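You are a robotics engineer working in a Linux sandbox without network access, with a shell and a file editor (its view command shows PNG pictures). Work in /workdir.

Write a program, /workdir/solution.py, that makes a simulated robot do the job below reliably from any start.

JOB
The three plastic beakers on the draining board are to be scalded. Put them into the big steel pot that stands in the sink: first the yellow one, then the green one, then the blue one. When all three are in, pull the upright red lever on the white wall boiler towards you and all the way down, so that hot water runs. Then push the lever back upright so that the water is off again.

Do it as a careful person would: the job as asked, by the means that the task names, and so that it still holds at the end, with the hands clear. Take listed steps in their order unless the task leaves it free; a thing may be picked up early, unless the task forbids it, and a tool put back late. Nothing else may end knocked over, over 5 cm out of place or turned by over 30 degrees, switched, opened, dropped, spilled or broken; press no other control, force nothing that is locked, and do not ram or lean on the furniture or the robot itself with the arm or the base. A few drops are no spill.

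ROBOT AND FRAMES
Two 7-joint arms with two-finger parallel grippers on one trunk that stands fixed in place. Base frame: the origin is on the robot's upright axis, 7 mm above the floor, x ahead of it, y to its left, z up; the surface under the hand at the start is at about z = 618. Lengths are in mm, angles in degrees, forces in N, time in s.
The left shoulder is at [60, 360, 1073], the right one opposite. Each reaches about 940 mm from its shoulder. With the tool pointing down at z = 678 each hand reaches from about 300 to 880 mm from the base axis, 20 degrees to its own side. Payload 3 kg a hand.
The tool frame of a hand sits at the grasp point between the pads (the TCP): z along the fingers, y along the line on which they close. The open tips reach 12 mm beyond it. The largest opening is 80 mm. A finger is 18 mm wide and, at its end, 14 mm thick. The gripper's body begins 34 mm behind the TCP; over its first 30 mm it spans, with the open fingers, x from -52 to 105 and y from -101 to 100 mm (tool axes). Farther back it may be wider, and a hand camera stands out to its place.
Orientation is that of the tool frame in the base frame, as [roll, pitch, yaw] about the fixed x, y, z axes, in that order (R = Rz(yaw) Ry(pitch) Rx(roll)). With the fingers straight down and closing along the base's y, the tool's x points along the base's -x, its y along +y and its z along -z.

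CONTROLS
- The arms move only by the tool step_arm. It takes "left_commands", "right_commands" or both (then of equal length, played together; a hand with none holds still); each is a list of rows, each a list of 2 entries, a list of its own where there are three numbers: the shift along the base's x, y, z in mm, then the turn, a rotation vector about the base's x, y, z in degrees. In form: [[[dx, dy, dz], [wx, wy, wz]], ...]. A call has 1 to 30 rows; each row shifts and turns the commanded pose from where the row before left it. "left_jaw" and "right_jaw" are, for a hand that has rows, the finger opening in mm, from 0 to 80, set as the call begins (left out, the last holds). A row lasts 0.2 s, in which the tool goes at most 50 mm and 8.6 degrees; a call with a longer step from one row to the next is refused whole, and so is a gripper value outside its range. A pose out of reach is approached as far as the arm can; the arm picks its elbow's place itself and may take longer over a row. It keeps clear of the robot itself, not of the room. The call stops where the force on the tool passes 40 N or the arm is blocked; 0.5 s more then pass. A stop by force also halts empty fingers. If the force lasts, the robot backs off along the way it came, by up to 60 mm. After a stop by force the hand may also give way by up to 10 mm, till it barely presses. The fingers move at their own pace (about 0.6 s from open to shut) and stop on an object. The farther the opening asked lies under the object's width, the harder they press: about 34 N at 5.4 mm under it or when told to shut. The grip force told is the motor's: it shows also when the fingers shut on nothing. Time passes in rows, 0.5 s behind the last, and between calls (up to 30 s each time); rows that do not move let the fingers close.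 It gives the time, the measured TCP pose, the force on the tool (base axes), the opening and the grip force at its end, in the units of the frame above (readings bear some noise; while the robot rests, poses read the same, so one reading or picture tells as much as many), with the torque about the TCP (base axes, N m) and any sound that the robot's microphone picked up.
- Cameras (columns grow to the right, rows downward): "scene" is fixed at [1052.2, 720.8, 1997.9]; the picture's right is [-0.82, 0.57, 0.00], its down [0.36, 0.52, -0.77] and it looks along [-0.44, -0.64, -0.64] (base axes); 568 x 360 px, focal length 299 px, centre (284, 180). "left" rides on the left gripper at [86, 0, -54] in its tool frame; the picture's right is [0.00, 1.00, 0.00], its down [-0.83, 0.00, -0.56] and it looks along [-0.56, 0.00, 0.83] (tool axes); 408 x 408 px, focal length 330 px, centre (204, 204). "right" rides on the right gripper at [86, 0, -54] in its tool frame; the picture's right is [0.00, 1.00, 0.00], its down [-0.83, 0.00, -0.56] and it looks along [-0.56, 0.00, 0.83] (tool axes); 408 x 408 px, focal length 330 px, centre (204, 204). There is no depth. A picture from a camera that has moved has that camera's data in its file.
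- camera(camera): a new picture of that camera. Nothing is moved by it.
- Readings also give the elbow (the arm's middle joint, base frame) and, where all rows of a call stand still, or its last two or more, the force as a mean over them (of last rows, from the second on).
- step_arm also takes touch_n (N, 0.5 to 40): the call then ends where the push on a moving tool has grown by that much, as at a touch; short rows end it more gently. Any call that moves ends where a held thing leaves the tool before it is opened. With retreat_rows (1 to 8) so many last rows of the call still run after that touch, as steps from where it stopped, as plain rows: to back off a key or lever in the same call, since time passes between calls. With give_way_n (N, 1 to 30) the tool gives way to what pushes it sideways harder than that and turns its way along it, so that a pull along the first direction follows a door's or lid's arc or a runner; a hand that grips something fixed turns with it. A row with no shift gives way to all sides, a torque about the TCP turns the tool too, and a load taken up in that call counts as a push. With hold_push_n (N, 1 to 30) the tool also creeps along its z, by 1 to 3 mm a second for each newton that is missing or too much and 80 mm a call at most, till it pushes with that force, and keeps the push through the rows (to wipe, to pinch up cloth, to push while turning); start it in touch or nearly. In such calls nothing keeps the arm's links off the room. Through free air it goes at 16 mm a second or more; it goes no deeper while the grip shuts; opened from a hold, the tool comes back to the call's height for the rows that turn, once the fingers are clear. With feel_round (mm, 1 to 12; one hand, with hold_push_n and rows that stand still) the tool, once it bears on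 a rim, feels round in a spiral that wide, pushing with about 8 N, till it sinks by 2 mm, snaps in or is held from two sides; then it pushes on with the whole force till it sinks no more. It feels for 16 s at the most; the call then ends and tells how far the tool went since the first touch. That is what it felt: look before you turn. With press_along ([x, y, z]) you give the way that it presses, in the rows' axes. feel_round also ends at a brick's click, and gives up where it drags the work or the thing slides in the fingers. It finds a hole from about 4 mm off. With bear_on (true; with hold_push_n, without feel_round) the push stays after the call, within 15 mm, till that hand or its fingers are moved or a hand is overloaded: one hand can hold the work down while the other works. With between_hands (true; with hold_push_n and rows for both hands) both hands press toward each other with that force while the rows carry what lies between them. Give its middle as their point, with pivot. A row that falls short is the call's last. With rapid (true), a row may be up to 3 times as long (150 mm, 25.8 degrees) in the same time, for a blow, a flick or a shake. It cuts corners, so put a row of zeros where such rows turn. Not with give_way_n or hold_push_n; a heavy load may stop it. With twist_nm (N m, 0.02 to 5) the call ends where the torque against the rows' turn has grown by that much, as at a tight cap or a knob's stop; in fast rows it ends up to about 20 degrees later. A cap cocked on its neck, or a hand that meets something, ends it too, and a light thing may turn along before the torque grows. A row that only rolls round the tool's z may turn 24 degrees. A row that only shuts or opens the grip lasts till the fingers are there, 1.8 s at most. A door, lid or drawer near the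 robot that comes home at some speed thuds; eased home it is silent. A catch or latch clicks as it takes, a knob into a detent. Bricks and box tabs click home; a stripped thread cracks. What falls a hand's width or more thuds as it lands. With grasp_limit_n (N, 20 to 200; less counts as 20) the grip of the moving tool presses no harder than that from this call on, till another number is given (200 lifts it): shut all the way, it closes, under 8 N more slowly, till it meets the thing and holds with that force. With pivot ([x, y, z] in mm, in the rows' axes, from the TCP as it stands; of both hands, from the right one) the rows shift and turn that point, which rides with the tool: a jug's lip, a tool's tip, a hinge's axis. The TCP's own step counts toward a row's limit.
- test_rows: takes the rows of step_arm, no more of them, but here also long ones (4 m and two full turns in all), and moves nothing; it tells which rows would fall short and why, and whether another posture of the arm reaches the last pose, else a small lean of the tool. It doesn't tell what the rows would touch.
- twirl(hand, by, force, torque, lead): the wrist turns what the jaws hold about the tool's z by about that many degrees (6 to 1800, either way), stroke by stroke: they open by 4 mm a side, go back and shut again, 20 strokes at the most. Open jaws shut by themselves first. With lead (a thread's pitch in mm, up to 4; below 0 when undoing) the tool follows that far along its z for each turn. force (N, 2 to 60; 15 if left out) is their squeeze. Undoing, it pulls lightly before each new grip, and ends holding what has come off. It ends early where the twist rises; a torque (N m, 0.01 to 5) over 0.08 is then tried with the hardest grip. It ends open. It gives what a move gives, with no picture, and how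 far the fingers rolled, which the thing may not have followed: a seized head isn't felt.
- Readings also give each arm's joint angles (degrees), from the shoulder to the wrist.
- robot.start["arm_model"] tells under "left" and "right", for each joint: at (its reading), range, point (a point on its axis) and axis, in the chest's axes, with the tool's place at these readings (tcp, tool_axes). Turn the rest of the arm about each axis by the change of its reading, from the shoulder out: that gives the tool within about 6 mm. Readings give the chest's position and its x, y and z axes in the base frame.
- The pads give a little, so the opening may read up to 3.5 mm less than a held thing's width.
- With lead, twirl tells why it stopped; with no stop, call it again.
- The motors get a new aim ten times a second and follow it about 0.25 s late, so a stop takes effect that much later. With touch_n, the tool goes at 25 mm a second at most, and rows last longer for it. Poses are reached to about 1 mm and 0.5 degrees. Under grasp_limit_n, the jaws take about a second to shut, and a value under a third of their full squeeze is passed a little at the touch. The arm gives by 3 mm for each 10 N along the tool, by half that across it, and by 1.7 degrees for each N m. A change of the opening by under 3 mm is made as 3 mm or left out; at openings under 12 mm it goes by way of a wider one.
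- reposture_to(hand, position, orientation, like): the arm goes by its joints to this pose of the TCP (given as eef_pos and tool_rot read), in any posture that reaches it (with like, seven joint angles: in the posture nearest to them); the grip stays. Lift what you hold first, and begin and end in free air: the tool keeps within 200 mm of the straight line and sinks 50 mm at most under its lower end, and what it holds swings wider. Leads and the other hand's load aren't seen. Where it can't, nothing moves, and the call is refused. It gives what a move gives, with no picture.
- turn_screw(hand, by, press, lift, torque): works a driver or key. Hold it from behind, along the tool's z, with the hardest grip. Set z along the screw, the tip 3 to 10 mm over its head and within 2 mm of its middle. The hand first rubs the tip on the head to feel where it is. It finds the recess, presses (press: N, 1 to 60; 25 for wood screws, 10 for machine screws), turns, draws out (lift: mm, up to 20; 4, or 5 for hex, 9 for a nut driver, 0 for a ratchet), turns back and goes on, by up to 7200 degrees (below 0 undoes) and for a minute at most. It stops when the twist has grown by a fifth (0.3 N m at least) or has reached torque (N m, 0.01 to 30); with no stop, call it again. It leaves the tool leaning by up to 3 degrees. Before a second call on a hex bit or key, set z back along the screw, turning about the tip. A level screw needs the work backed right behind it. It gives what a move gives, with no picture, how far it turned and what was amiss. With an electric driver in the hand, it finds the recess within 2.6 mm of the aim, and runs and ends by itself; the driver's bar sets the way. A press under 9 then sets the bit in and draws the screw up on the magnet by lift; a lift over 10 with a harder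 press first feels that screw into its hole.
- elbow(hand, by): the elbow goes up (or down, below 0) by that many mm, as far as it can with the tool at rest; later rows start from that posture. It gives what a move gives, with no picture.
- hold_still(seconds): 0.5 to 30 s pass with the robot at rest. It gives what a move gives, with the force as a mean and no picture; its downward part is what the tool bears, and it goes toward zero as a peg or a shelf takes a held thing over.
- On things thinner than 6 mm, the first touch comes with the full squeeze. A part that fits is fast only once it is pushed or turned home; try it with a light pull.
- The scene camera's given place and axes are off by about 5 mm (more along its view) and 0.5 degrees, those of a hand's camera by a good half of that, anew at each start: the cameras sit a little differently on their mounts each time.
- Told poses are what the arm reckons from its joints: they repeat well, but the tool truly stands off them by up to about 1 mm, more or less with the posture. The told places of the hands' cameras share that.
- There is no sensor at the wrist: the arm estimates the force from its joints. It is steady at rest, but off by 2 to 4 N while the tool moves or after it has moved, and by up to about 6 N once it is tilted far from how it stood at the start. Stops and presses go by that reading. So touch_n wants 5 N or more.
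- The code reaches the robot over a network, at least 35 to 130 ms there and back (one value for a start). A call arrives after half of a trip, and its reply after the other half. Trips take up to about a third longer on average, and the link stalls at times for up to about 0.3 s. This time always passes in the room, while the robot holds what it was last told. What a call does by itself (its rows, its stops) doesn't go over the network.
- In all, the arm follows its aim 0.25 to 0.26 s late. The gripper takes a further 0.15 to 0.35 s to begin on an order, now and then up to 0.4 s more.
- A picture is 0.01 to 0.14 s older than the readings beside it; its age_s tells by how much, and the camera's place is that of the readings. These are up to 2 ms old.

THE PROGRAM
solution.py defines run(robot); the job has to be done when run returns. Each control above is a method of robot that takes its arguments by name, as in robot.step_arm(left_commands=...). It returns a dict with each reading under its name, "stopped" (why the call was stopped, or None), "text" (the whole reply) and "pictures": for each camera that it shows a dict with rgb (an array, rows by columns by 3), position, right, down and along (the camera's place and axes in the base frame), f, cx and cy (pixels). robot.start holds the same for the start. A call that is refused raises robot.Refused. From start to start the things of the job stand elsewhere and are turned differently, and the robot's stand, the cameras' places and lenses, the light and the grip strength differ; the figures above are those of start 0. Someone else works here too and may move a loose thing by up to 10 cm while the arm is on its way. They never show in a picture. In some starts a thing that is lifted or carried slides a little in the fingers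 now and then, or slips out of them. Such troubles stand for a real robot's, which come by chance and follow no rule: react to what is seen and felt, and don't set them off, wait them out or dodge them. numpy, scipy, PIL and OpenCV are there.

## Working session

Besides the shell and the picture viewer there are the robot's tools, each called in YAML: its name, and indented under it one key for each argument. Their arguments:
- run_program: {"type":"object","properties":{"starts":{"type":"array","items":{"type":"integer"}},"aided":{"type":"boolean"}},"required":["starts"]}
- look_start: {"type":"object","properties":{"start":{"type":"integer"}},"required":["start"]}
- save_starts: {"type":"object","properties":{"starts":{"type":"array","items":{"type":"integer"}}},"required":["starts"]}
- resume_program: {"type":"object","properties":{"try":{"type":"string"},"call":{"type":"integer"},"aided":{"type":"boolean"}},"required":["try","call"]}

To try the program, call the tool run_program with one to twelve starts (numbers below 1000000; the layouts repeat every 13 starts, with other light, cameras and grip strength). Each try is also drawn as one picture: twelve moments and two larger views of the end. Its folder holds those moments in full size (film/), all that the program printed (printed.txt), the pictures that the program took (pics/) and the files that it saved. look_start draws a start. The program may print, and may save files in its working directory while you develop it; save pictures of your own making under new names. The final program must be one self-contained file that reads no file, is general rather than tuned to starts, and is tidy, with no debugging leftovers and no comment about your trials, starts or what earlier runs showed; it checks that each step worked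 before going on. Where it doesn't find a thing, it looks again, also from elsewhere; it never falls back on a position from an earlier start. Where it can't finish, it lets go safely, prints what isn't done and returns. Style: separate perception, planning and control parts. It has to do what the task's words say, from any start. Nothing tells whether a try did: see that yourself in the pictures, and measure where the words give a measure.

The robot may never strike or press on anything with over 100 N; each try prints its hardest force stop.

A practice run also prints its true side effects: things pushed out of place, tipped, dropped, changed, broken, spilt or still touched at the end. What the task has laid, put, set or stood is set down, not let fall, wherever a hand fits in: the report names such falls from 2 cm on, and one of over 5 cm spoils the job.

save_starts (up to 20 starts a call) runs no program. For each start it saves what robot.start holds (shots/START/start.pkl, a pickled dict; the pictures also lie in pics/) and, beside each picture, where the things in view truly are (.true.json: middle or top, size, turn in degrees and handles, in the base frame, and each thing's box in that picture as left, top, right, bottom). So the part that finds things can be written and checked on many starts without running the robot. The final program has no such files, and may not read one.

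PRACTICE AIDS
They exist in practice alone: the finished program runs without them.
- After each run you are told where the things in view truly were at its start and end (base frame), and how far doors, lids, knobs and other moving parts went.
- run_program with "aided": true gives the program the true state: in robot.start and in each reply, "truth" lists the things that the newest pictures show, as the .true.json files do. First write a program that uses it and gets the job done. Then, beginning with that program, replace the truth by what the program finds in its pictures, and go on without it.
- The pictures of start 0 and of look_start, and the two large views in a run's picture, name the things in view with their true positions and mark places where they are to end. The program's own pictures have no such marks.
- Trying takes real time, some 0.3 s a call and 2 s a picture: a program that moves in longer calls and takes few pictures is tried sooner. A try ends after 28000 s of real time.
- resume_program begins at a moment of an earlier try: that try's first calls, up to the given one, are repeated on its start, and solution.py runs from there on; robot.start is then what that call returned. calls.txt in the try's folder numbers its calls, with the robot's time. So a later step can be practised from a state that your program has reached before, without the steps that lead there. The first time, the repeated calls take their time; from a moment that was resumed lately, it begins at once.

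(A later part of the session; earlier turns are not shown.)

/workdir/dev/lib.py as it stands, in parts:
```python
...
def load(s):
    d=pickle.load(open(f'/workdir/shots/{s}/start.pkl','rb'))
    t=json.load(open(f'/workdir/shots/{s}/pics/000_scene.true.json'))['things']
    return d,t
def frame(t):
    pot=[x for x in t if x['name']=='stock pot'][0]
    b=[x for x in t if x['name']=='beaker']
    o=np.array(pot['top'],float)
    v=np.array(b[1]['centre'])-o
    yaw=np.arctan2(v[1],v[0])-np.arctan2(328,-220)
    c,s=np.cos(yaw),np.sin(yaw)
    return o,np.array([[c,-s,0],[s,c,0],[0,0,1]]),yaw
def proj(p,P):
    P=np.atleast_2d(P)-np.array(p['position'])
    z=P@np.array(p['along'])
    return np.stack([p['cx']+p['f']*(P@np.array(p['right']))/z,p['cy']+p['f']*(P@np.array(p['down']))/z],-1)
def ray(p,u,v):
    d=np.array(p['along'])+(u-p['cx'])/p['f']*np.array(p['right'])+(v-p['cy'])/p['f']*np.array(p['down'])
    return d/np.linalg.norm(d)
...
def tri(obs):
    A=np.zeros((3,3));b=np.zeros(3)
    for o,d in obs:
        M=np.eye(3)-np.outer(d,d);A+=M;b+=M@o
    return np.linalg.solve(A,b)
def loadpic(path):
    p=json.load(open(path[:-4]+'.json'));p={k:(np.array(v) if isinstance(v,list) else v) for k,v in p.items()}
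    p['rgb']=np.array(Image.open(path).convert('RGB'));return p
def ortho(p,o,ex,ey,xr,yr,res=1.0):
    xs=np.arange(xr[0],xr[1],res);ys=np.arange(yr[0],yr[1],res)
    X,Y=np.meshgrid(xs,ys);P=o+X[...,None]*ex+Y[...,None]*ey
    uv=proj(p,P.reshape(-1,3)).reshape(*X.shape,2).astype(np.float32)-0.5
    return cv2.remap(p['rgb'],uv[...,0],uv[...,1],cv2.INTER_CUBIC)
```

```bash
cd /workdir; python3 - <<'E'
import re
s=open('dev/lib.py').read()
a=s.index('def frame');b=s.index('def proj')
s=s[:a]+'''REF={'stock pot':(0,0,0),'boiler tap':(-19.6,80.5,828.6),'wiper paper roll':(41.7,658.8,363),'pot sink mixer spout':(250.3,29,519.7)}
def frame(t):
    A=[];B=[]
    for x in t:
        if x['name'] in REF: A.append(REF[x['name']]);B.append(x.get('pivot',x.get('centre',x.get('top'))))
    b=[x['centre'] for x in t if x['name']=='beaker']
    if len(b)>=2 and abs(np.linalg.norm(np.subtract(b[0],b[1]))-126.5)<3:
        A+=[(-199.6,203.3,310.7),(-220,328,310.8)];B+=b[:2]
    A=np.array(A,float);B=np.array(B,float);a=A-A.mean(0);b=B-B.mean(0)
    yaw=np.arctan2((a[:,0]*b[:,1]-a[:,1]*b[:,0]).sum(),(a[:,:2]*b[:,:2]).sum())
    c,s=np.cos(yaw),np.sin(yaw);R=np.array([[c,-s,0],[s,c,0],[0,0,1]])
    return B.mean(0)-R@A.mean(0),R,yaw
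'''+s[b:]
open('dev/lib.py','w').write(s)
E
cat > dev/m2.py <<'E'
import sys; sys.path.insert(0,'dev')
from lib import *
G={}
for s in range(93):
    d,t=load(s);o,R,yaw=frame(t)
    k=None
    for kk in G:
        if np.hypot(kk[0]-o[0],kk[1]-o[1])<4:k=kk
    if k is None:k=(round(o[0]),round(o[1]),round(np.degrees(yaw)))
    G.setdefault(k,[]).append(s)
    nb=sum(x['name']=='beaker' and 'box' in x for x in t); nt=sum(x['name']=='boiler tap' and 'box' in x for x in t)
    if nb<3 or nt<1 or abs(d['left_eef_pos'][2]-1306)>5: print(s,'scene sees',nb,nt,d['left_eef_pos'])
for k in sorted(G,key=lambda k:k[2]):
    c,s=np.cos(np.radians(k[2])),np.sin(np.radians(k[2]));R=np.array([[c,-s],[s,c]])
    print(k,'R',round(np.hypot(k[0]-60,k[1]+360)),((np.array([60,-360])-k[:2])@R).round(),'L',round(np.hypot(k[0]-60,k[1]-360)),((np.array([60,360])-k[:2])@R).round(),G[k])
E
python3 dev/m2.py
```

```text
(254, -784, -50) R 466 [-450.  124.] L 1160 [-1001.   587.] [11, 37]
(316, -868, -43) R 569 [-534.  197.] L 1254 [-1025.   724.] [51]
(500, -634, -41) R 518 [-512.  -82.] L 1087 [-984.  462.] [14]
(303, -832, -40) R 531 [-490.  205.] L 1217 [-952.  757.] [8, 21, 34, 47, 60, 73, 86]
(462, -860, -39) R 642 [-627.  136.] L 1285 [-1080.   695.] [15, 67, 80]
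(775, -479, -5) R 725 [-723.   56.] L 1102 [-785.  773.] [24, 50, 63, 76, 89]
(760, -30, -4) R 774 [-675. -378.] L 801 [-725.  340.] [3]
(830, -437, -4) R 774 [-773.   23.] L 1108 [-824.  741.] [16, 29, 42, 55, 68, 81]
(808, -425, -3) R 751 [-750.   26.] L 1084 [-788.  745.] [5, 18, 31, 44, 57, 70, 83]
(798, -333, -3) R 738 [-736.  -66.] L 1012 [-773.  653.] [9, 22, 35, 48, 61, 74, 87]
(776, -337, -2) R 716 [-715.  -48.] L 999 [-740.  672.] [4, 17, 30, 43, 56, 69]
(809, -373, -1) R 749 [-749.   -0.] L 1048 [-762.  720.] [0, 13, 39, 65, 78, 91]
(791, -377, -1) R 731 [-731.    4.] L 1038 [-744.  724.] [7, 20, 33, 46, 59, 72, 85]
(770, -132, 0) R 746 [-710. -228.] L 864 [-710.  492.] [6, 19, 32, 45, 58, 71]
(871, -332, 0) R 811 [-811.  -28.] L 1066 [-811.  692.] [84]
(783, -292, 2) R 726 [-725.  -43.] L 974 [-700.  677.] [12, 25, 38, 64, 77, 90]
(809, -195, 4) R 767 [-759. -112.] L 932 [-708.  606.] [1, 40, 79]
(854, -338, 4) R 794 [-794.   33.] L 1057 [-743.  752.] [10, 36, 62, 75]
(904, -334, 4) R 844 [-844.   33.] L 1093 [-794.  751.] [23, 49, 88]
(885, -287, 6) R 828 [-828.   14.] L 1048 [-753.  730.] [2, 28, 41, 54]
(926, 235, 43) R 1051 [-1039.   155.] L 875 [-548.  682.] [82]
(872, 414, 44) R 1122 [-1122.     7.] L 814 [-622.  525.] [26, 52]
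(893, 340, 49) R 1088 [-1075.   169.] L 833 [-531.  642.] [27, 53, 66, 92]
```

```bash
cd /workdir; cat > dev/base.py <<'E'
import numpy as np
from scipy.spatial.transform import Rotation as Rot
CAM=np.array([86.,0,-54]);CA=np.degrees(np.arctan2(.5607,.828))
def tool(yaw,tilt,spin=0):
    return Rot.from_euler('ZYZ',[yaw,-tilt,spin],degrees=True).as_matrix()@np.diag([-1.,1,-1])
def view(c,t):
    c=np.array(c,float);d=np.array(t)-c
    R=tool(np.degrees(np.arctan2(d[1],d[0])),np.degrees(np.arctan2(np.hypot(d[0],d[1]),-d[2]))-CA)
    return c-R@CAM,R
class B:
    def __init__(s,r): s.r=r;s.s=r.start
    def pose(s,h): return np.array(s.s[h+'_eef_pos']),Rot.from_euler('xyz',s.s[h+'_tool_rot'],degrees=True).as_matrix()
    def go(s,h,p,R=None,v=45,w=8,jaw=None,quiet=False,**k):
        p0,R0=s.pose(h)
        if R is None:R=R0
        d=np.array(p)-p0;r=Rot.from_matrix(R@R0.T).as_rotvec(degrees=True)
        n=int(max(1,np.ceil(np.linalg.norm(d)/v),np.ceil(np.linalg.norm(r)/w)))
        rows=[[(d/n).tolist(),(r/n).tolist()]]*n
        if jaw is not None:k[h+'_jaw']=jaw
        for i in range(0,n,30):
            s.s=s.r.step_arm(**{h+'_commands':rows[i:i+30]},**k)
            if s.s['stopped']:break
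        if not quiet:s.say(h)
    def say(s,h): print(s.s['t'],h,s.s[h+'_eef_pos'],s.s[h+'_joint angles'],s.s[h+'_contact_force'],s.s[h+'_gripper_width'],s.s[h+'_grip_force'],s.s['stopped'],list(s.s['pictures']))
E
cat dev/base.py > solution.py; cat >> solution.py <<'E'
def run(robot):
    b=B(robot)
    for c in [(480,-420,1480),(560,-292,1480),(600,-560,1450)]:
        b.go('right',*view(c,(790,-292,1470)));robot.camera(camera='right')
    for c in [(480,-560,1250),(480,-100,1250)]:
        b.go('right',*view(c,(950,-310,1280)));robot.camera(camera='right')
    print(b.s['text']);print(b.s.keys())
    b.go('right',(450,-130,1250),tool(0,0))
    b.go('left',*view((450,200,1340),(450,-130,1370)));robot.camera(camera='left')
    b.go('right',(450,-130,1250),tool(0,0,90));robot.camera(camera='left')
    b.go('right',(450,-130,1250),tool(0,0,90),jaw=0);robot.hold_still(seconds=1);robot.camera(camera='left')
    b.go('right',(450,-130,1370),tool(90,90));robot.camera(camera='left')
    r=robot.camera(camera='scene');print(r.keys(),r['text'])
    r=robot.test_rows(right_commands=[[[800,0,0],[0,0,0]]]);print(r)
E
```

```text
(no output)
```

run_program:
  starts: [0]
  aided: true

```text
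start 0: the program ran to its end; ended at 26 s after 22 calls; force stops 0; side effects: none; picture: runs/006_start0/film.png
truly, at the start (base frame, mm): beaker middle [612.0, -166.0, 939.0], turned -1.0 degrees; stock pot top [809.0, -373.0, 628.0], turned -1.0 degrees; beaker middle [594.0, -41.0, 939.0], turned -1.0 degrees; beaker middle [608.0, 387.0, 939.0], turned -73.0 degrees; boiler tap middle [790.0, -292.0, 1480.0], turned to 0.0 degrees (shut 0.0, open 60.0); pot sink mixer spout middle [981.0, -321.0, 1263.0], turned to -18.0 degrees (shut -80.0, open 80.0); wiper paper roll middle [861.0, 285.0, 991.0], turned -1.0 degrees
truly, at the end (base frame, mm): beaker middle [612.0, -166.0, 939.0], turned -1.0 degrees; beaker middle [594.0, -41.0, 939.0], turned -1.0 degrees; beaker middle [608.0, 387.0, 939.0], turned -73.0 degrees; boiler tap middle [790.0, -292.0, 1480.0], turned to 0.0 degrees (shut 0.0, open 60.0)
truly, parts that move: boiler tap turns from 0 (shut) to 60 (open) degrees: 0 at the start, 0 to 0 on the way, 0 at the end; pot sink mixer spout turns from -80 (shut) to 80 (open) degrees: -18 at the start, -18 to -18 on the way, -18 at the end; boiler power key slides from 0 (shut) to 2 (open) mm: -0 at the start, -0 to -0 on the way, -0 at the end
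.2, 155.5]
right_contact_force: [0.4, -1.1, 1.2]
right_wrist_torque: [0.18, 0.41, -0.14]
right_gripper_width: 79.9
right_grip_force: 0.0
right_joint angles: [-54.5, -64.2, 61.9, 124.4, 30.6, 40.0, 26.4]
right_elbow: [-36.0, -100.0, 1245.8]
right joints allow a turn about the tool's z of: [110.0, -290.0]
chest position: [-0.0, 0.0, 1072.9]
chest axes: [[1.0, 0.0, -0.0001], [0.0, 1.0, -0.0001], [0.0001, 0.0001, 1.0]]
dict_keys(['stopped', 'text', 't', 'left_eef_pos', 'left_tool_rot', 'left_contact_force', 'left_wrist_torque', 'left_gripper_width', 'left_grip_force', 'left_joint angles', 'left_elbow', 'right_eef_pos', 'right_tool_rot', 'right_contact_force', 'right_wrist_torque', 'right_gripper_width', 'right_grip_force', 'right_joint angles', 'right_elbow', "right joints allow a turn about the tool's z of", 'chest position', 'chest axes', 'truth', 'pictures'])
14.0 right [450.2, -130.8, 1250.7] [-39.9, -35.8, 50.5, 110.5, 26.8, 93.9, 6.4] [2.2, 0.3, 0.6] 79.9 0.1 None []
17.4 left [449.4, 110.2, 1388.5] [29.8, -28.8, -12.2, 117.6, 53.8, 73.7, -80.1] [-1.4, -1.1, 1.4] 79.9 0.1 None []
20.4 right [450.3, -130.2, 1248.6] [-19.2, -25.6, 38.8, 111.9, 15.8, 88.8, -74.1] [1.9, 0.5, 0.1] 79.9 0.1 None []
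21.6 right [450.0, -130.4, 1250.1] [-19.2, -26.0, 38.7, 112.0, 16.0, 88.6, -73.5] [2.2, -0.2, 0.2] 0.0 23.8 None []
26.1 right [450.6, -130.7, 1370.7] [-4.8, -30.3, 6.4, 132.1, 93.4, 90.1, -101.9] [-2.7, -0.7, -1.0] 0.0 23.3 None []
dict_keys(['stopped', 'text', 'taken', 'truth', 'pictures']) taken
{'stopped': None, 'text': 'right hand would fall short: row 1 (row 1: the arm is stretched; short by 442.0 mm and 0.0 degrees; no clear posture reaches the last pose from here)', 'right hand would fall short': 'row 1 (row 1: the arm is stretched; short by 442.0 mm and 0.0 degrees; no clear posture reaches the last pose from here)', 'truth': [{'name': 'beaker', 'centre': [612.0, -166.0, 939.0], 'size': [72.0, 68.0, 100.0], 'yaw': -1.0, 'tilt': 0, 'foot_top_z': [888.0, 989.0]}, {'name': 'beaker', 'centre': [594.0, -41.0, 939.0], 'size': [72.0, 68.0, 100.0], 'yaw': -1.0, 'tilt': 0, 'foot_top_z': [888.0, 989.0]}, {'name': 'beaker', 'centre': [608.0, 387.0, 939.0], 'size': [72.0, 68.0, 100.0], 'yaw': -73.0, 'tilt': 0, 'foot_top_z': [888.0, 989.0]}, {'name': 'boiler tap', 'centre': [790.0, -292.0, 1480.0], 'handles': [[790.0, -292.0, 1508.0]], 'moves': 'turns', 'axis': [-0.02, -1.0, 0.0], 'pivot': [790.0, -292.0, 1456.0], 'now': 0.0, 'shut_open': [0.0, 60.0]}], 'pictures': {}}
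```

```bash
cd /workdir; ls runs/006_start0 runs/006_start0/pics; head -5 runs/006_start0/printed.txt; head -c 700 runs/006_start0/calls.txt; cat > dev/mont.py <<'E'
import sys,numpy as np,os
from PIL import Image,ImageDraw
out,cols,scale=sys.argv[1],int(sys.argv[2]),float(sys.argv[3])
ims=[]
for f in sys.argv[4:]:
    im=Image.open(f).convert('RGB')
    if im.size==(408,408): im=im.rotate(180)
    im=im.resize((int(im.width*scale),int(im.height*scale)),Image.LANCZOS)
    ImageDraw.Draw(im).text((2,im.height-12),f.replace('runs/','').replace('pics/','')[:-4],fill=(255,0,255));ims.append(im)
w=max(i.width for i in ims);h=max(i.height for i in ims)
M=Image.new('RGB',(w*cols,h*((len(ims)+cols-1)//cols)))
for i,im in enumerate(ims):M.paste(im,(i%cols*w,i//cols*h))
M.save(out)
E
python3 dev/mont.py pics/a.png 3 1.2 runs/006_start0/pics/*right.png runs/006_start0/pics/*left.png
```

```text
runs/006_start0:
calls.txt
film
film.png
pics
printed.txt
solution.py

runs/006_start0/pics:
000_left.json
000_left.png
000_right.json
000_right.png
000_scene.json
000_scene.png
002_right.json
002_right.png
004_right.json
004_right.png
007_right.json
007_right.png
009_right.json
009_right.png
012_right.json
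012_right.png
016_left.json
016_left.png
018_left.json
018_left.png
022_left.json
022_left.png
024_left.json
024_left.png
025_scene.json
025_scene.png
2.1 right [566.5, -384.9, 1518.5] [6.5, -23.7, -11.6, 97.2, 22.0, 58.5, -32.2] [-0.9, -0.5, 0.3] 79.9 0.0 None []
4.1 right [654.5, -291.2, 1516.6] [-2.3, -10.1, 8.9, 86.4, -5.7, 50.4, 8.7] [-0.1, 0.0, 0.9] 79.9 0.0 None []
6.2 right [652.7, -487.4, 1496.2] [-10.4, 12.3, -25.4, 58.1, 65.6, 98.3, -71.3] [-1.0, 0.0, -0.2] 79.9 0.1 None []
8.6 right [560.4, -516.2, 1296.1] [-7.1, -25.3, -17.3, 127.0, 52.6, 49.1, -79.4] [-0.6, -0.5, 0.5] 79.9 0.1 None []
11.7 right [561.5, -137.3, 1296.7] [-54.5, -64.2, 61.9, 124.4, 30.6, 40.0, 26.4] [0.4, -1.1, 1.2] 79.9 0.0 None []
1 2.1 s step_arm
2 2.2 s camera
3 4.1 s step_arm
4 4.1 s camera
5 6.2 s step_arm
6 6.2 s camera
7 8.6 s step_arm
8 8.6 s camera
9 11.7 s step_arm
10 11.8 s camera
11 14.0 s step_arm
12 17.4 s step_arm
13 17.4 s camera
14 20.4 s step_arm
15 20.4 s camera
16 21.6 s step_arm
17 23.2 s hold_still
18 23.2 s camera
19 26.1 s step_arm
20 26.2 s camera
21 26.2 s camera
22 26.3 s test_rows
```

View /workdir/pics/a.png

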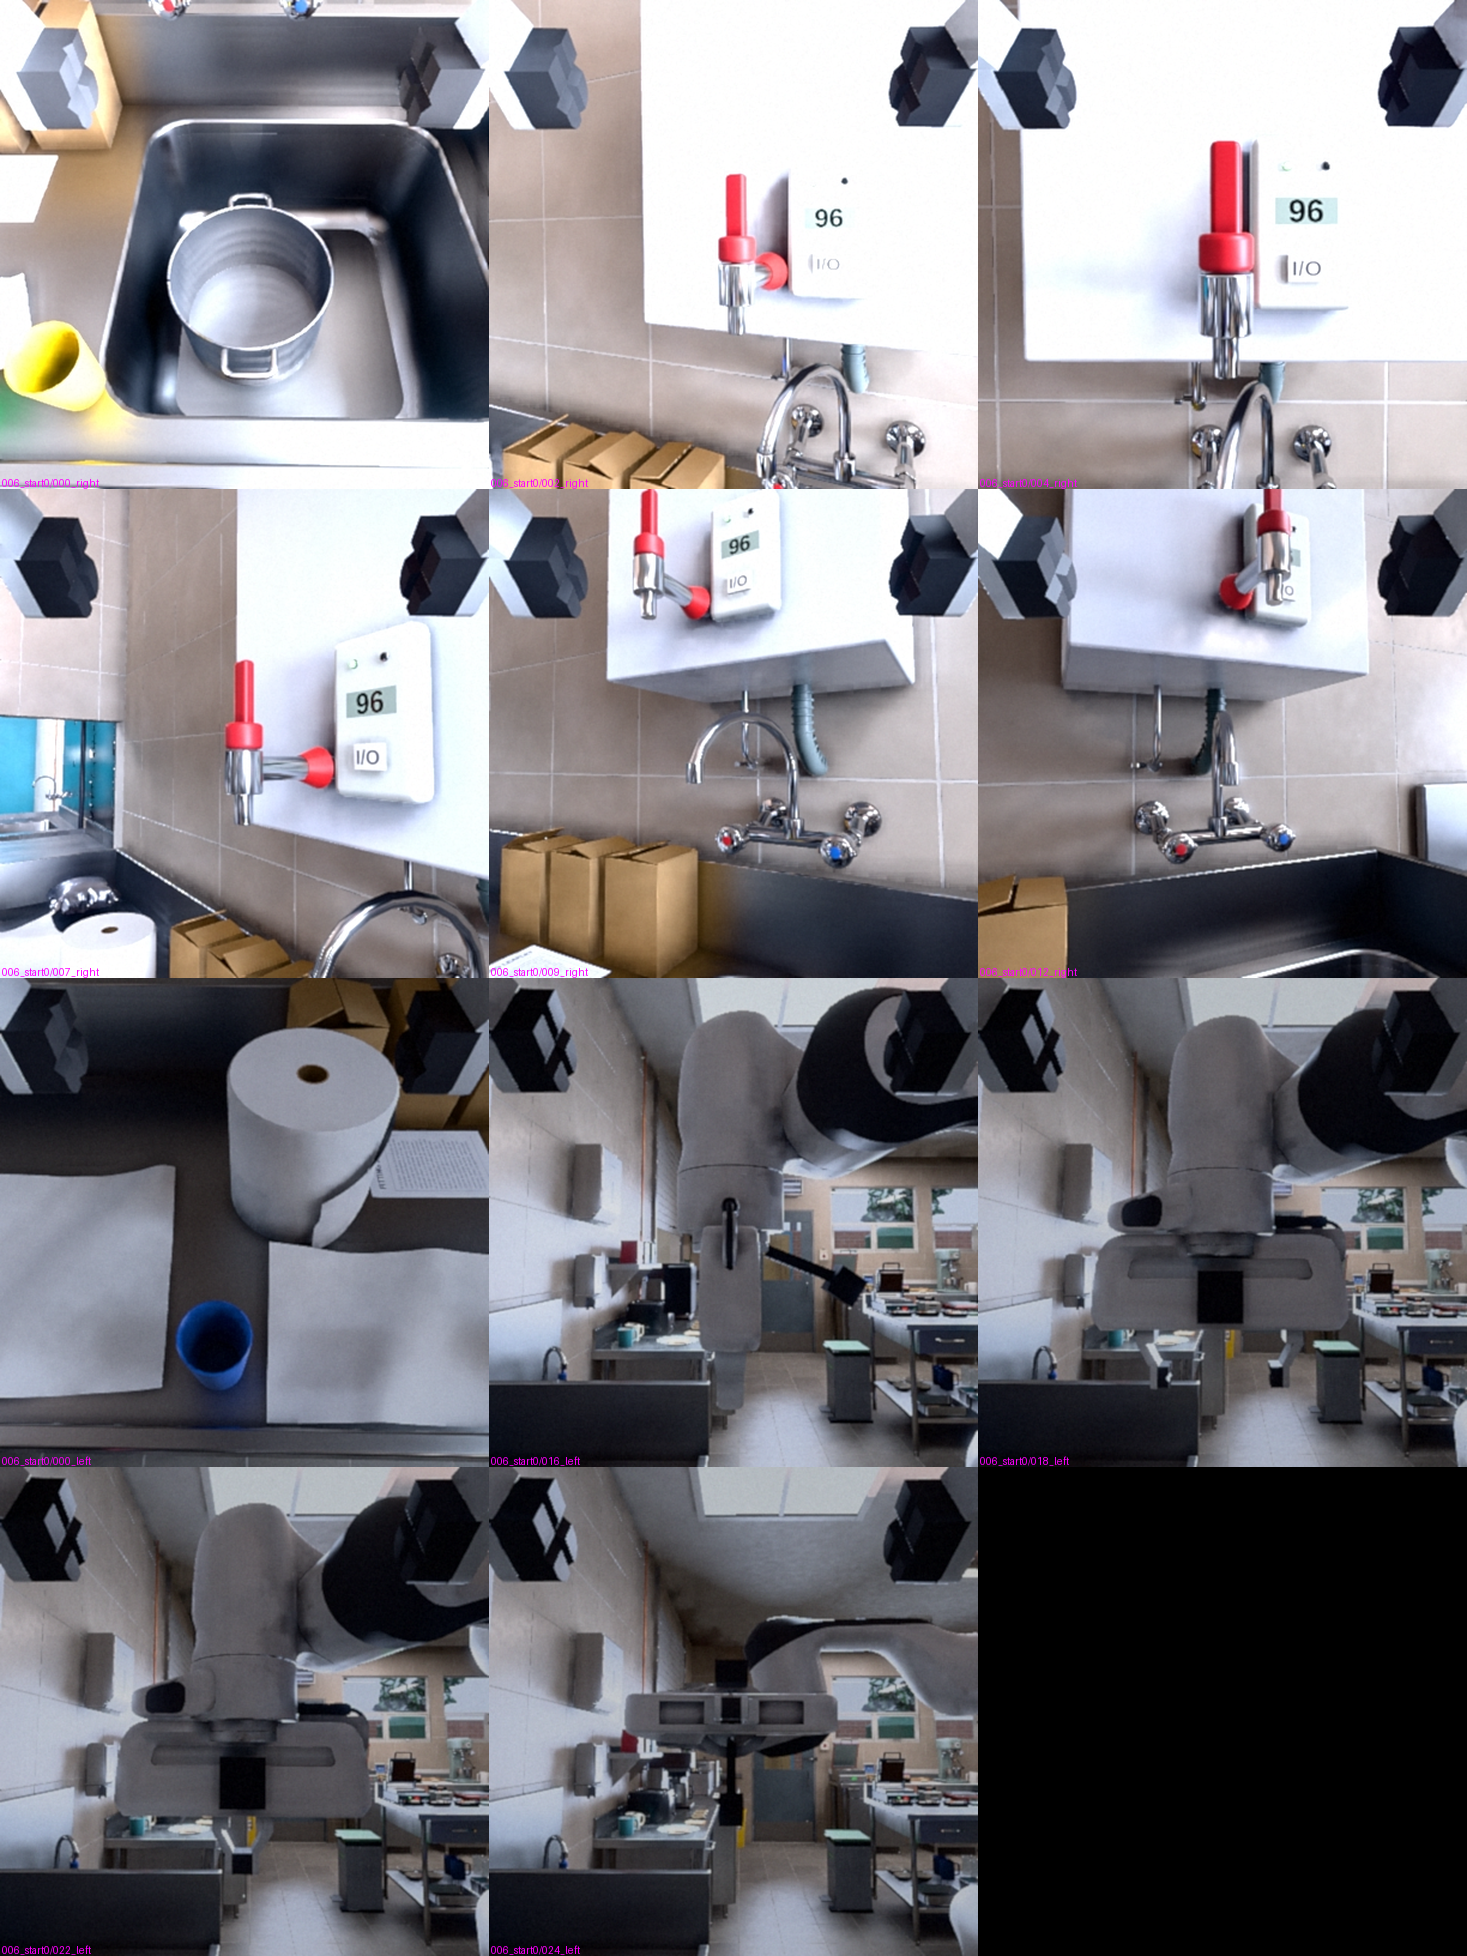

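```bash
cd /workdir; cat >> dev/lib.py <<'E'
def grid(p,o,ex,ey,xr,yr,res,step,gain=1):
    im=ortho(p,np.array(o,float),np.array(ex,float),np.array(ey,float),xr,yr,res)
    im=np.ascontiguousarray((255*np.clip(im/255.,0,1)**(1/gain)).astype(np.uint8));ov=im.copy()
    for k in range(int(np.ceil(xr[0]/step))*step,xr[1],step):
        x=int((k-xr[0])/res);cv2.line(ov,(x,0),(x,9999),(0,255,0) if k else (255,0,0),1)
    for k in range(int(np.ceil(yr[0]/step))*step,yr[1],step):
        y=int((k-yr[0])/res);cv2.line(ov,(0,y),(9999,y),(0,255,0) if k else (255,0,0),1)
    im=cv2.addWeighted(im,.65,ov,.35,0)
    for k in range(int(np.ceil(xr[0]/step))*step,xr[1],step): cv2.putText(im,str(k),(int((k-xr[0])/res)-8,10),0,.35,(255,0,255))
    for k in range(int(np.ceil(yr[0]/step))*step,yr[1],step): cv2.putText(im,str(k),(0,int((k-yr[0])/res)+4),0,.35,(255,0,255))
    return im
E
cat > dev/m3.py <<'E'
import sys; sys.path.insert(0,'dev')
from lib import *
P=lambda n:loadpic(f'runs/006_start0/pics/{n}.png')
a=grid(P('016_left'),(450.2,-130.5,1250.3),(-1,0,0),(0,0,-1),(-80,160),(-320,30),.5,20,1.7)
b=grid(P('018_left'),(450.3,-130.2,1248.6),(-1,0,0),(0,0,-1),(-130,130),(-320,30),.5,20,1.7)
c=grid(P('024_left'),(450.6,-130.7-34,1370.7),(-1,0,0),(0,0,-1),(-130,130),(-175,175),.5,20,1.7)
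Image.fromarray(np.hstack([a,b,c])).save('pics/a.png')
d,t=load(0);o,R,yaw=frame(t)
def T(*obs):
    L=[]
    for n,x,y in obs:
        p=P(n+'_right');u=408-(x%489)/1.2;v=408-(y%489)/1.2;L.append((p['position'],ray(p,u,v)))
    return ((tri(L)-o)@R).round()
print('boiler FL',T(('009',608,679),('012',1075,646),('004',1025,360)))
print('boiler FR',T(('009',886,641),('012',1369,673)))
print('boiler BL',T(('009',716,701),('012',1061,687)))
print('spout tip',T(('009',694,782),('012',1231,785)))
print('spout top',T(('009',738,714),('012',1225,711)))
print('tap tip',T(('009',649,617),('012',1279,602),('004',1225,378),('007',246,824)))
print('lever top',T(('002',736,174),('004',1226,141),('007',244,660)))
print('upstand corner',T(('012',1377,851),('012',1377,851.1),('009',1100,915)))
print('box corner',T(('009',665,858),('012',1067,878)),T(('009',697,846),('012',1067,878)))
piv=o+R@np.array(REF['boiler tap'])
a=grid(P('004_right'),piv,-R[:,1],(0,0,-1),(-40,40),(-80,70),.25,10)
b=grid(P('007_right'),piv,(.816,-.578,0),(0,0,-1),(-40,80),(-80,70),.25,10)
p=load(7)[0]['pictures']['left'];c=grid(p,(649,396,996.3),(0,-1,0),(-1,0,0),(-60,60),(-60,90),.25,10,1.5)
e=grid(p,(649,396,896),(0,-1,0),(-1,0,0),(-60,60),(-100,50),.25,10,1.5)
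Image.fromarray(np.hstack([a,b,c,e])).save('pics/b.png')
E
python3 dev/m3.py
```

```text
boiler FL [ 87. 251. 737.]
boiler FR [  87. -136.  737.]
boiler BL [400. 257. 744.]
spout tip [ 70.  84. 592.]
spout top [139.  61. 681.]
tap tip [-21.  77. 766.]
lever top [-19.  79. 902.]
upstand corner [-101.   34.  535.]
box corner [219. 247. 459.] [308. 244. 448.]
```

View /workdir/pics/a.png

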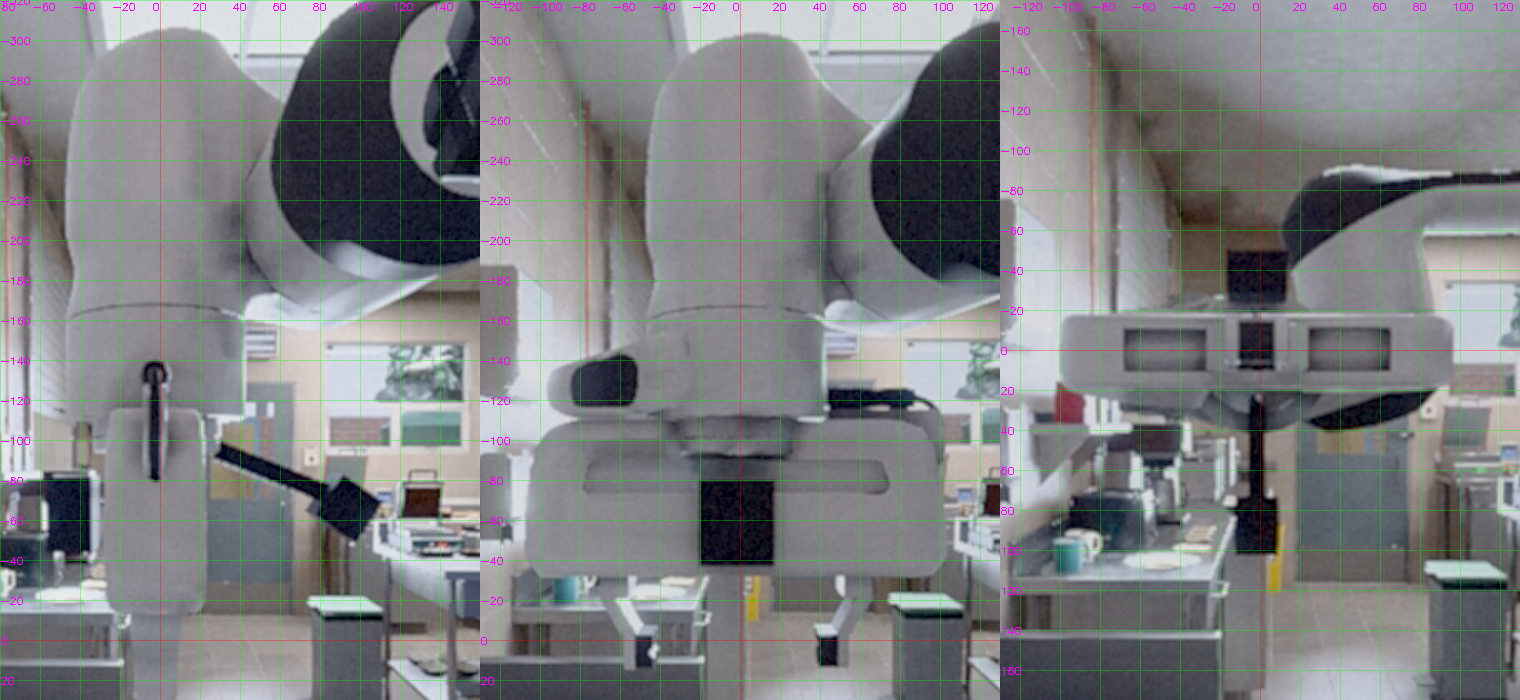

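View /workdir/pics/b.png

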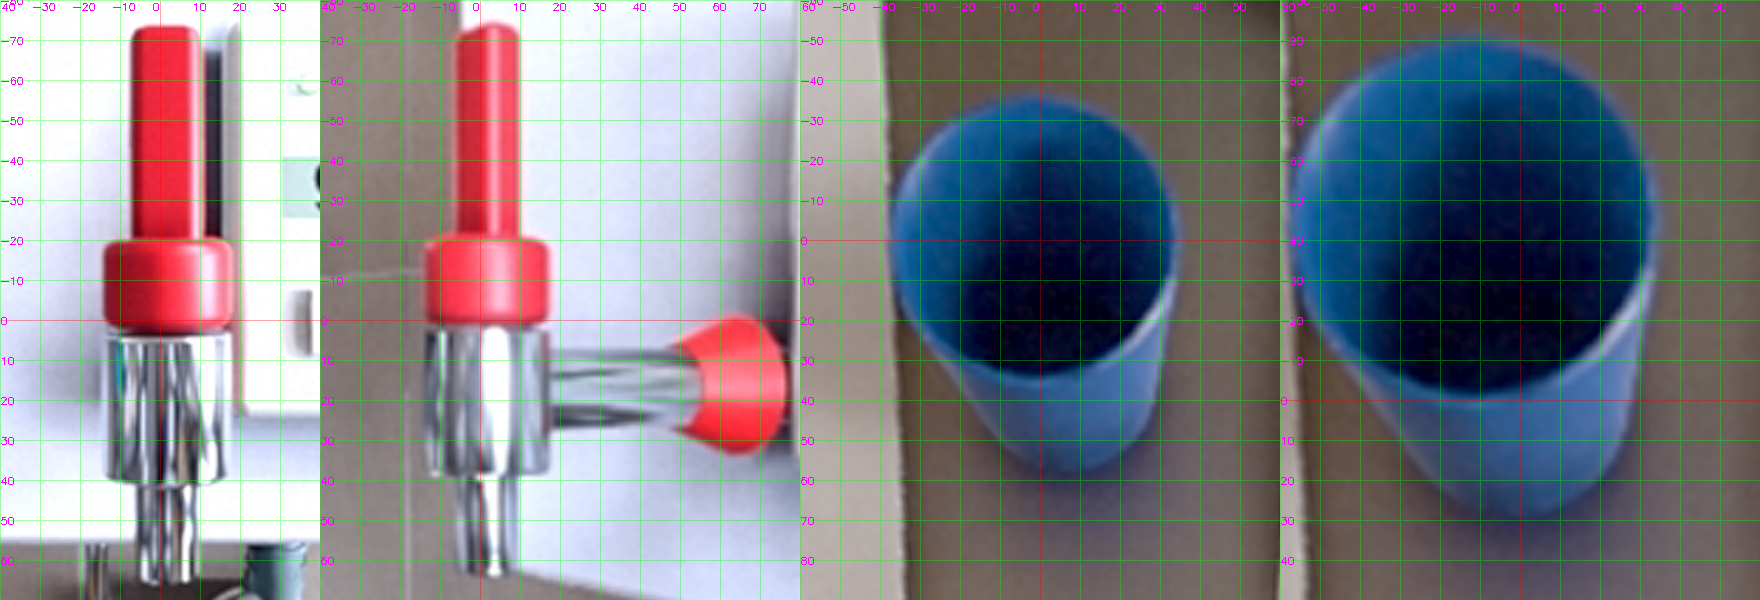

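```bash
cd /workdir; cat dev/base.py > solution.py; cat >> solution.py <<'E'
import pickle
def run(robot):
    b=B(robot)
    def tr(r): print('   ',[(x['name'][:5],x.get('centre',x.get('top')),x.get('tilt')) for x in r['truth'] if x['name'] in('beaker','stock pot')][:2])
    b.go('right',(700,-360,1150),tool(0,0));robot.hold_still(seconds=1)
    pickle.dump({k:v for k,v in b.s.items() if k!='pictures'},open('st.pkl','wb'))
    b.go('left',*view((480,150,1365),(480,-360,1365)));robot.camera(camera='left')
    b.go('left',*view((560,60,1070),(612,-166,1000)))
    b.go('right',(612,-200,1030),tool(0,0),jaw=24);robot.camera(camera='right')
    b.go('right',(612,-200,984),v=15)
    b.go('right',(612,-200,984),jaw=0);b.s=robot.hold_still(seconds=.5);b.say('right');tr(b.s)
    b.go('right',(612,-200,1030),v=15);tr(b.s);robot.camera(camera='right');robot.camera(camera='left')
    b.go('right',(612,-200,1060),tool(0,40));b.s=robot.hold_still(seconds=2);tr(b.s)
    b.go('right',(612,-200,1000),tool(0,0));tr(b.s)
    b.go('right',(612,-200,975),v=3,touch_n=6);tr(b.s)
    b.go('right',b.pose('right')[0],jaw=20);b.go('right',(612,-200,1030));tr(b.s)
    c=[x for x in b.s['truth'] if x['name']=='beaker'][0]['centre']
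    b.go('right',(c[0],c[1],1030),jaw=80);b.go('right',(c[0],c[1],980),v=10)
    b.go('right',(c[0],c[1],980),jaw=0);b.s=robot.hold_still(seconds=.5);b.say('right');tr(b.s)
    b.go('right',(c[0],c[1],1030),v=15);tr(b.s);robot.camera(camera='right');robot.camera(camera='left')
    b.go('right',(c[0],c[1],1060),tool(0,40));b.s=robot.hold_still(seconds=2);tr(b.s)
    b.go('right',(c[0],c[1],1000),tool(0,0));tr(b.s)
    b.go('right',(c[0],c[1],970),v=3,touch_n=6);tr(b.s)
    b.go('right',b.pose('right')[0],jaw=80);b.go('right',(c[0],c[1],1050));tr(b.s)
    b.go('right',(720,-372,1050),jaw=0);b.go('right',(720,-372,900),tool(0,0,-90));b.go('right',(720,-372,820),v=20,touch_n=10);tr(robot.camera(camera='right'))
    for x in (708,704,700,696,690,680,670):
        b.go('right',(x,-372,820),v=3);tr(b.s)
        if b.s['stopped'] or abs(b.s['right_contact_force'][0])>25:break
    b.go('right',(720,-372,820));b.go('right',(720,-372,1100));tr(robot.camera(camera='scene'))
E
```

```text
(no output)
```

run_program:
  starts: [0]
  aided: true

```text
start 0: the program ran to its end; ended at 62 s after 46 calls; force stops 1, the hardest at 44 N; side effects: none; picture: runs/007_start0/film.png
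truly, at the start (base frame, mm): beaker middle [612.0, -166.0, 939.0], turned -1.0 degrees; stock pot top [809.0, -373.0, 628.0], turned -1.0 degrees; beaker middle [594.0, -41.0, 939.0], turned -1.0 degrees; beaker middle [608.0, 387.0, 939.0], turned -73.0 degrees; boiler tap middle [790.0, -292.0, 1480.0], turned to 0.0 degrees (shut 0.0, open 60.0); pot sink mixer spout middle [981.0, -321.0, 1263.0], turned to -18.0 degrees (shut -80.0, open 80.0); wiper paper roll middle [861.0, 285.0, 991.0], turned -1.0 degrees
truly, at the end (base frame, mm): beaker middle [612.0, -174.0, 939.0], turned 0.0 degrees; stock pot top [795.0, -373.0, 628.0], turned -1.0 degrees; beaker middle [594.0, -41.0, 939.0], turned -1.0 degrees; beaker middle [608.0, 387.0, 939.0], turned -73.0 degrees; boiler tap middle [790.0, -292.0, 1480.0], turned to 0.0 degrees (shut 0.0, open 60.0); paper scrap middle [685.0, -40.0, 901.0], its own corners [[754.0, -62.0, 903.0], [746.0, -16.0, 907.0], [620.0, -30.0, 900.0], [642.0, -57.0, 889.0]], 48% lying open; torn paper towel middle [649.0, 173.0, 896.0], its own corners [[542.0, 18.0, 896.0], [751.0, 12.0, 890.0], [756.0, 326.0, 917.0], [548.0, 334.0, 891.0]], 100% lying open; pot sink cold tap middle [1012.0, -427.0, 1129.0], turned to 0.0 degrees (shut 0.0, open 120.0); pot sink mixer spout middle [981.0, -321.0, 1263.0], turned to -18.0 degrees (shut -80.0, open 80.0); pot sink hot tap middle [1015.0, -267.0, 1129.0], turned to 0.0 degrees (shut 0.0, open 120.0); fitting leaflet middle [924.0, 64.0, 889.0], its own corners [[853.0, -39.0, 889.0], [995.0, -38.0, 889.0], [995.0, 167.0, 889.0], [853.0, 166.0, 890.0]], 100% lying open; stock pot middle [794.0, -370.0, 723.0], turned -1.0 degrees; wiper paper roll middle [861.0, 285.0, 991.0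], turned -1.0 degrees; carton flap middle [1070.0, -97.0, 1077.0], turned to 4.0 degrees (shut 0.0, open 170.0); boiler stop valve middle [1121.0, -231.0, 1240.0], turned to 90.0 degrees (shut 0.0, open 90.0)
truly, parts that move: boiler tap turns from 0 (shut) to 60 (open) degrees: 0 at the start, 0 to 0 on the way, 0 at the end; pot sink mixer spout turns from -80 (shut) to 80 (open) degrees: -18 at the start, -18 to -18 on the way, -18 at the end; pot sink cold tap turns from 0 (shut) to 120 (open) degrees: 0 at the start, 0 to 0 on the way, 0 at the end; pot sink hot tap turns from 0 (shut) to 120 (open) degrees: 0 at the start, 0 to 0 on the way, 0 at the end; boiler stop valve turns from 0 (shut) to 90 (open) degrees: 90 at the start, 90 to 90 on the way, 90 at the end; carton flap turns from 0 (shut) to 170 (open) degrees: 4 at the start, 4 to 4 on the way, 4 at the end
117.3, -2.3, 50.8, 20.2] [1.2, 1.7, 1.1] 79.9 0.0 None []
42.9 right [610.9, -172.9, 1049.8] [11.1, 6.9, 8.0, 113.1, -1.3, 60.1, 19.6] [1.2, 0.7, 0.4] 79.9 0.1 None []
    [('beake', [612.0, -174.0, 939.0], 0), ('beake', [594.0, -41.0, 939.0], 0)]
44.6 right [720.7, -372.3, 1050.4] [-1.1, 20.8, 0.1, 93.3, 0.0, 66.0, -1.0] [-0.5, 1.0, -0.8] 0.0 25.9 None []
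47.5 right [719.5, -371.3, 900.4] [10.1, 31.1, -12.4, 101.6, 8.3, 48.2, 84.0] [-0.1, 0.6, 0.1] 0.0 25.4 None []
51.3 right [720.3, -372.2, 819.6] [9.0, 39.5, -10.9, 101.0, 10.3, 40.5, 82.4] [1.0, 1.4, 0.4] 0.0 25.8 None []
    [('beake', [612.0, -174.0, 939.0], 0), ('stock', [809.0, -373.0, 628.0], None)]
52.8 right [707.1, -372.3, 820.2] [9.3, 37.5, -11.0, 104.5, 10.4, 38.9, 82.3] [1.5, 1.7, -0.5] 0.0 25.6 None []
    [('beake', [612.0, -174.0, 939.0], 0), ('stock', [809.0, -373.0, 628.0], None)]
53.8 right [704.2, -371.7, 820.3] [9.4, 37.1, -11.0, 105.2, 10.4, 38.6, 82.3] [1.7, 1.7, -0.6] 0.0 25.3 None []
    [('beake', [612.0, -174.0, 939.0], 0), ('stock', [809.0, -373.0, 628.0], None)]
54.7 right [700.1, -372.1, 820.2] [9.5, 36.6, -11.1, 106.3, 10.4, 38.1, 82.2] [1.9, 1.6, -0.8] 0.0 25.2 None []
    [('beake', [612.0, -174.0, 939.0], 0), ('stock', [809.0, -373.0, 628.0], None)]
55.6 right [695.6, -371.9, 819.4] [9.6, 36.0, -11.1, 107.4, 10.4, 37.5, 82.2] [3.1, 1.7, -0.6] 0.0 24.8 None []
    [('beake', [612.0, -174.0, 939.0], 0), ('stock', [809.0, -373.0, 628.0], None)]
56.6 right [691.2, -371.9, 819.7] [9.7, 35.3, -11.1, 108.7, 10.4, 36.8, 82.0] [6.2, 1.5, -3.4] 0.0 25.4 None []
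    [('beake', [612.0, -174.0, 939.0], 0), ('stock', [806.0, -373.0, 628.0], None)]
57.9 right [681.5, -372.1, 820.1] [9.9, 34.0, -11.2, 111.1, 10.4, 35.6, 81.9] [9.9, 2.8, -3.5] 0.0 25.7 None []
    [('beake', [612.0, -174.0, 939.0], 0), ('stock', [798.0, -373.0, 628.0], None)]
59.2 right [681.6, -372.1, 820.6] [10.0, 33.9, -11.2, 111.0, 10.4, 35.8, 81.9] [6.1, 2.3, -2.4] 0.0 0.0 stopped in row 4 (right hand): the force on the tool passed its limit at 44 N (the readings are from after the stop); the commanded pose is now the measured one []
    [('beake', [612.0, -174.0, 939.0], 0), ('stock', [796.0, -373.0, 628.0], None)]
60.0 right [718.9, -372.0, 821.2] [9.2, 39.0, -11.1, 101.6, 10.5, 40.2, 82.3] [-0.1, 2.8, 0.0] 0.0 0.0 None []
62.1 right [720.1, -371.6, 1098.8] [11.4, 19.4, -14.7, 89.1, 4.9, 71.8, 85.8] [0.5, 1.2, -0.5] 0.0 0.0 None []
    [('beake', [612.0, -174.0, 939.0], 0), ('stock', [795.0, -373.0, 628.0], None)]
```

```bash
cd /workdir; head -37 runs/007_start0/printed.txt | tail -33 | sed -E "s/, \('beake', \[594.*//; s/\] \[[-0-9., ]*\] \[/] [/" | cut -c1-230; cd runs/007_start0/pics; ls *.png | tr '\n' ' '; cd /workdir; python3 dev/mont.py pics/a.png 4 1 $(ls runs/007_start0/pics/*t.png | grep -v 000_)
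```

```text
11.6 right [612.8, -200.4, 984.1] [2.2, -0.2, 0.2] 23.9 0.0 None []
12.7 right [612.5, -199.4, 986.3] [2.7, 0.9, 2.5] 2.2 34.1 None []
13.7 right [612.5, -199.4, 986.3] [2.6, 1.0, 2.6] 2.2 34.3 None []
    [('beake', [612.0, -169.0, 939.0], 2)
14.9 right [611.6, -200.7, 1027.9] [2.1, -0.1, -0.9] 2.2 34.7 None []
    [('beake', [611.0, -172.0, 980.0], 4)
16.7 right [612.1, -199.9, 1059.9] [-1.3, 0.7, -0.3] 2.2 34.5 None []
    [('beake', [642.0, -171.0, 1023.0], 40)
21.0 right [611.7, -200.6, 1000.1] [1.2, 0.2, 0.1] 2.2 34.1 None []
    [('beake', [611.0, -172.0, 952.0], 4)
22.9 right [613.1, -200.1, 987.9] [1.6, 1.0, 1.4] 2.2 34.0 stopped in row 7 (right hand): the force on the tool changed by as much as was asked; the commanded pose now lies on the row's line, as far along as the tool got []
    [('beake', [612.0, -171.0, 940.0], 4)
24.1 right [612.0, -199.2, 987.8] [1.6, 0.9, 0.8] 20.2 0.0 None []
24.8 right [611.9, -200.7, 1030.3] [1.2, -0.2, -0.6] 20.2 0.0 None []
    [('beake', [612.0, -173.0, 939.0], 0)
26.0 right [612.6, -172.9, 1030.1] [1.0, -0.2, -0.5] 79.7 0.0 None []
27.8 right [611.6, -172.6, 980.0] [0.6, 0.3, 1.4] 79.7 0.1 None []
29.6 right [612.7, -173.4, 979.9] [0.6, 0.2, 0.9] 68.0 34.5 None []
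30.6 right [612.7, -173.4, 979.9] [0.5, 0.3, 0.9] 68.0 33.6 None []
    [('beake', [611.0, -173.0, 939.0], 0)
32.0 right [611.3, -173.0, 1029.7] [1.5, 0.0, 0.2] 68.0 33.8 None []
    [('beake', [610.0, -173.0, 988.0], 0)
33.8 right [611.4, -172.9, 1060.3] [-0.5, 0.1, -0.8] 68.0 34.5 None []
    [('beake', [638.0, -173.0, 1028.0], 40)
38.2 right [611.4, -172.1, 1000.0] [1.4, 0.6, -0.1] 68.0 34.1 None []
    [('beake', [610.0, -172.0, 959.0], 0)
40.8 right [613.1, -174.0, 979.7] [1.3, 1.4, 1.3] 68.0 33.7 stopped in row 10 (right hand): the force on the tool changed by as much as was asked; the commanded pose now lies on the row's line, as far along as the tool got []
    [('beake', [612.0, -174.0, 939.0], 0)
41.9 right [613.1, -173.9, 979.7] [1.2, 1.7, 1.1] 79.9 0.0 None []
42.9 right [610.9, -172.9, 1049.8] [1.2, 0.7, 0.4] 79.9 0.1 None []
    [('beake', [612.0, -174.0, 939.0], 0)
44.6 right [720.7, -372.3, 1050.4] [-0.5, 1.0, -0.8] 0.0 25.9 None []
47.5 right [719.5, -371.3, 900.4] [-0.1, 0.6, 0.1] 0.0 25.4 None []
000_left.png 000_right.png 000_scene.png 005_left.png 008_right.png 014_right.png 015_left.png 030_right.png 031_left.png 044_right.png 056_scene.png 
```

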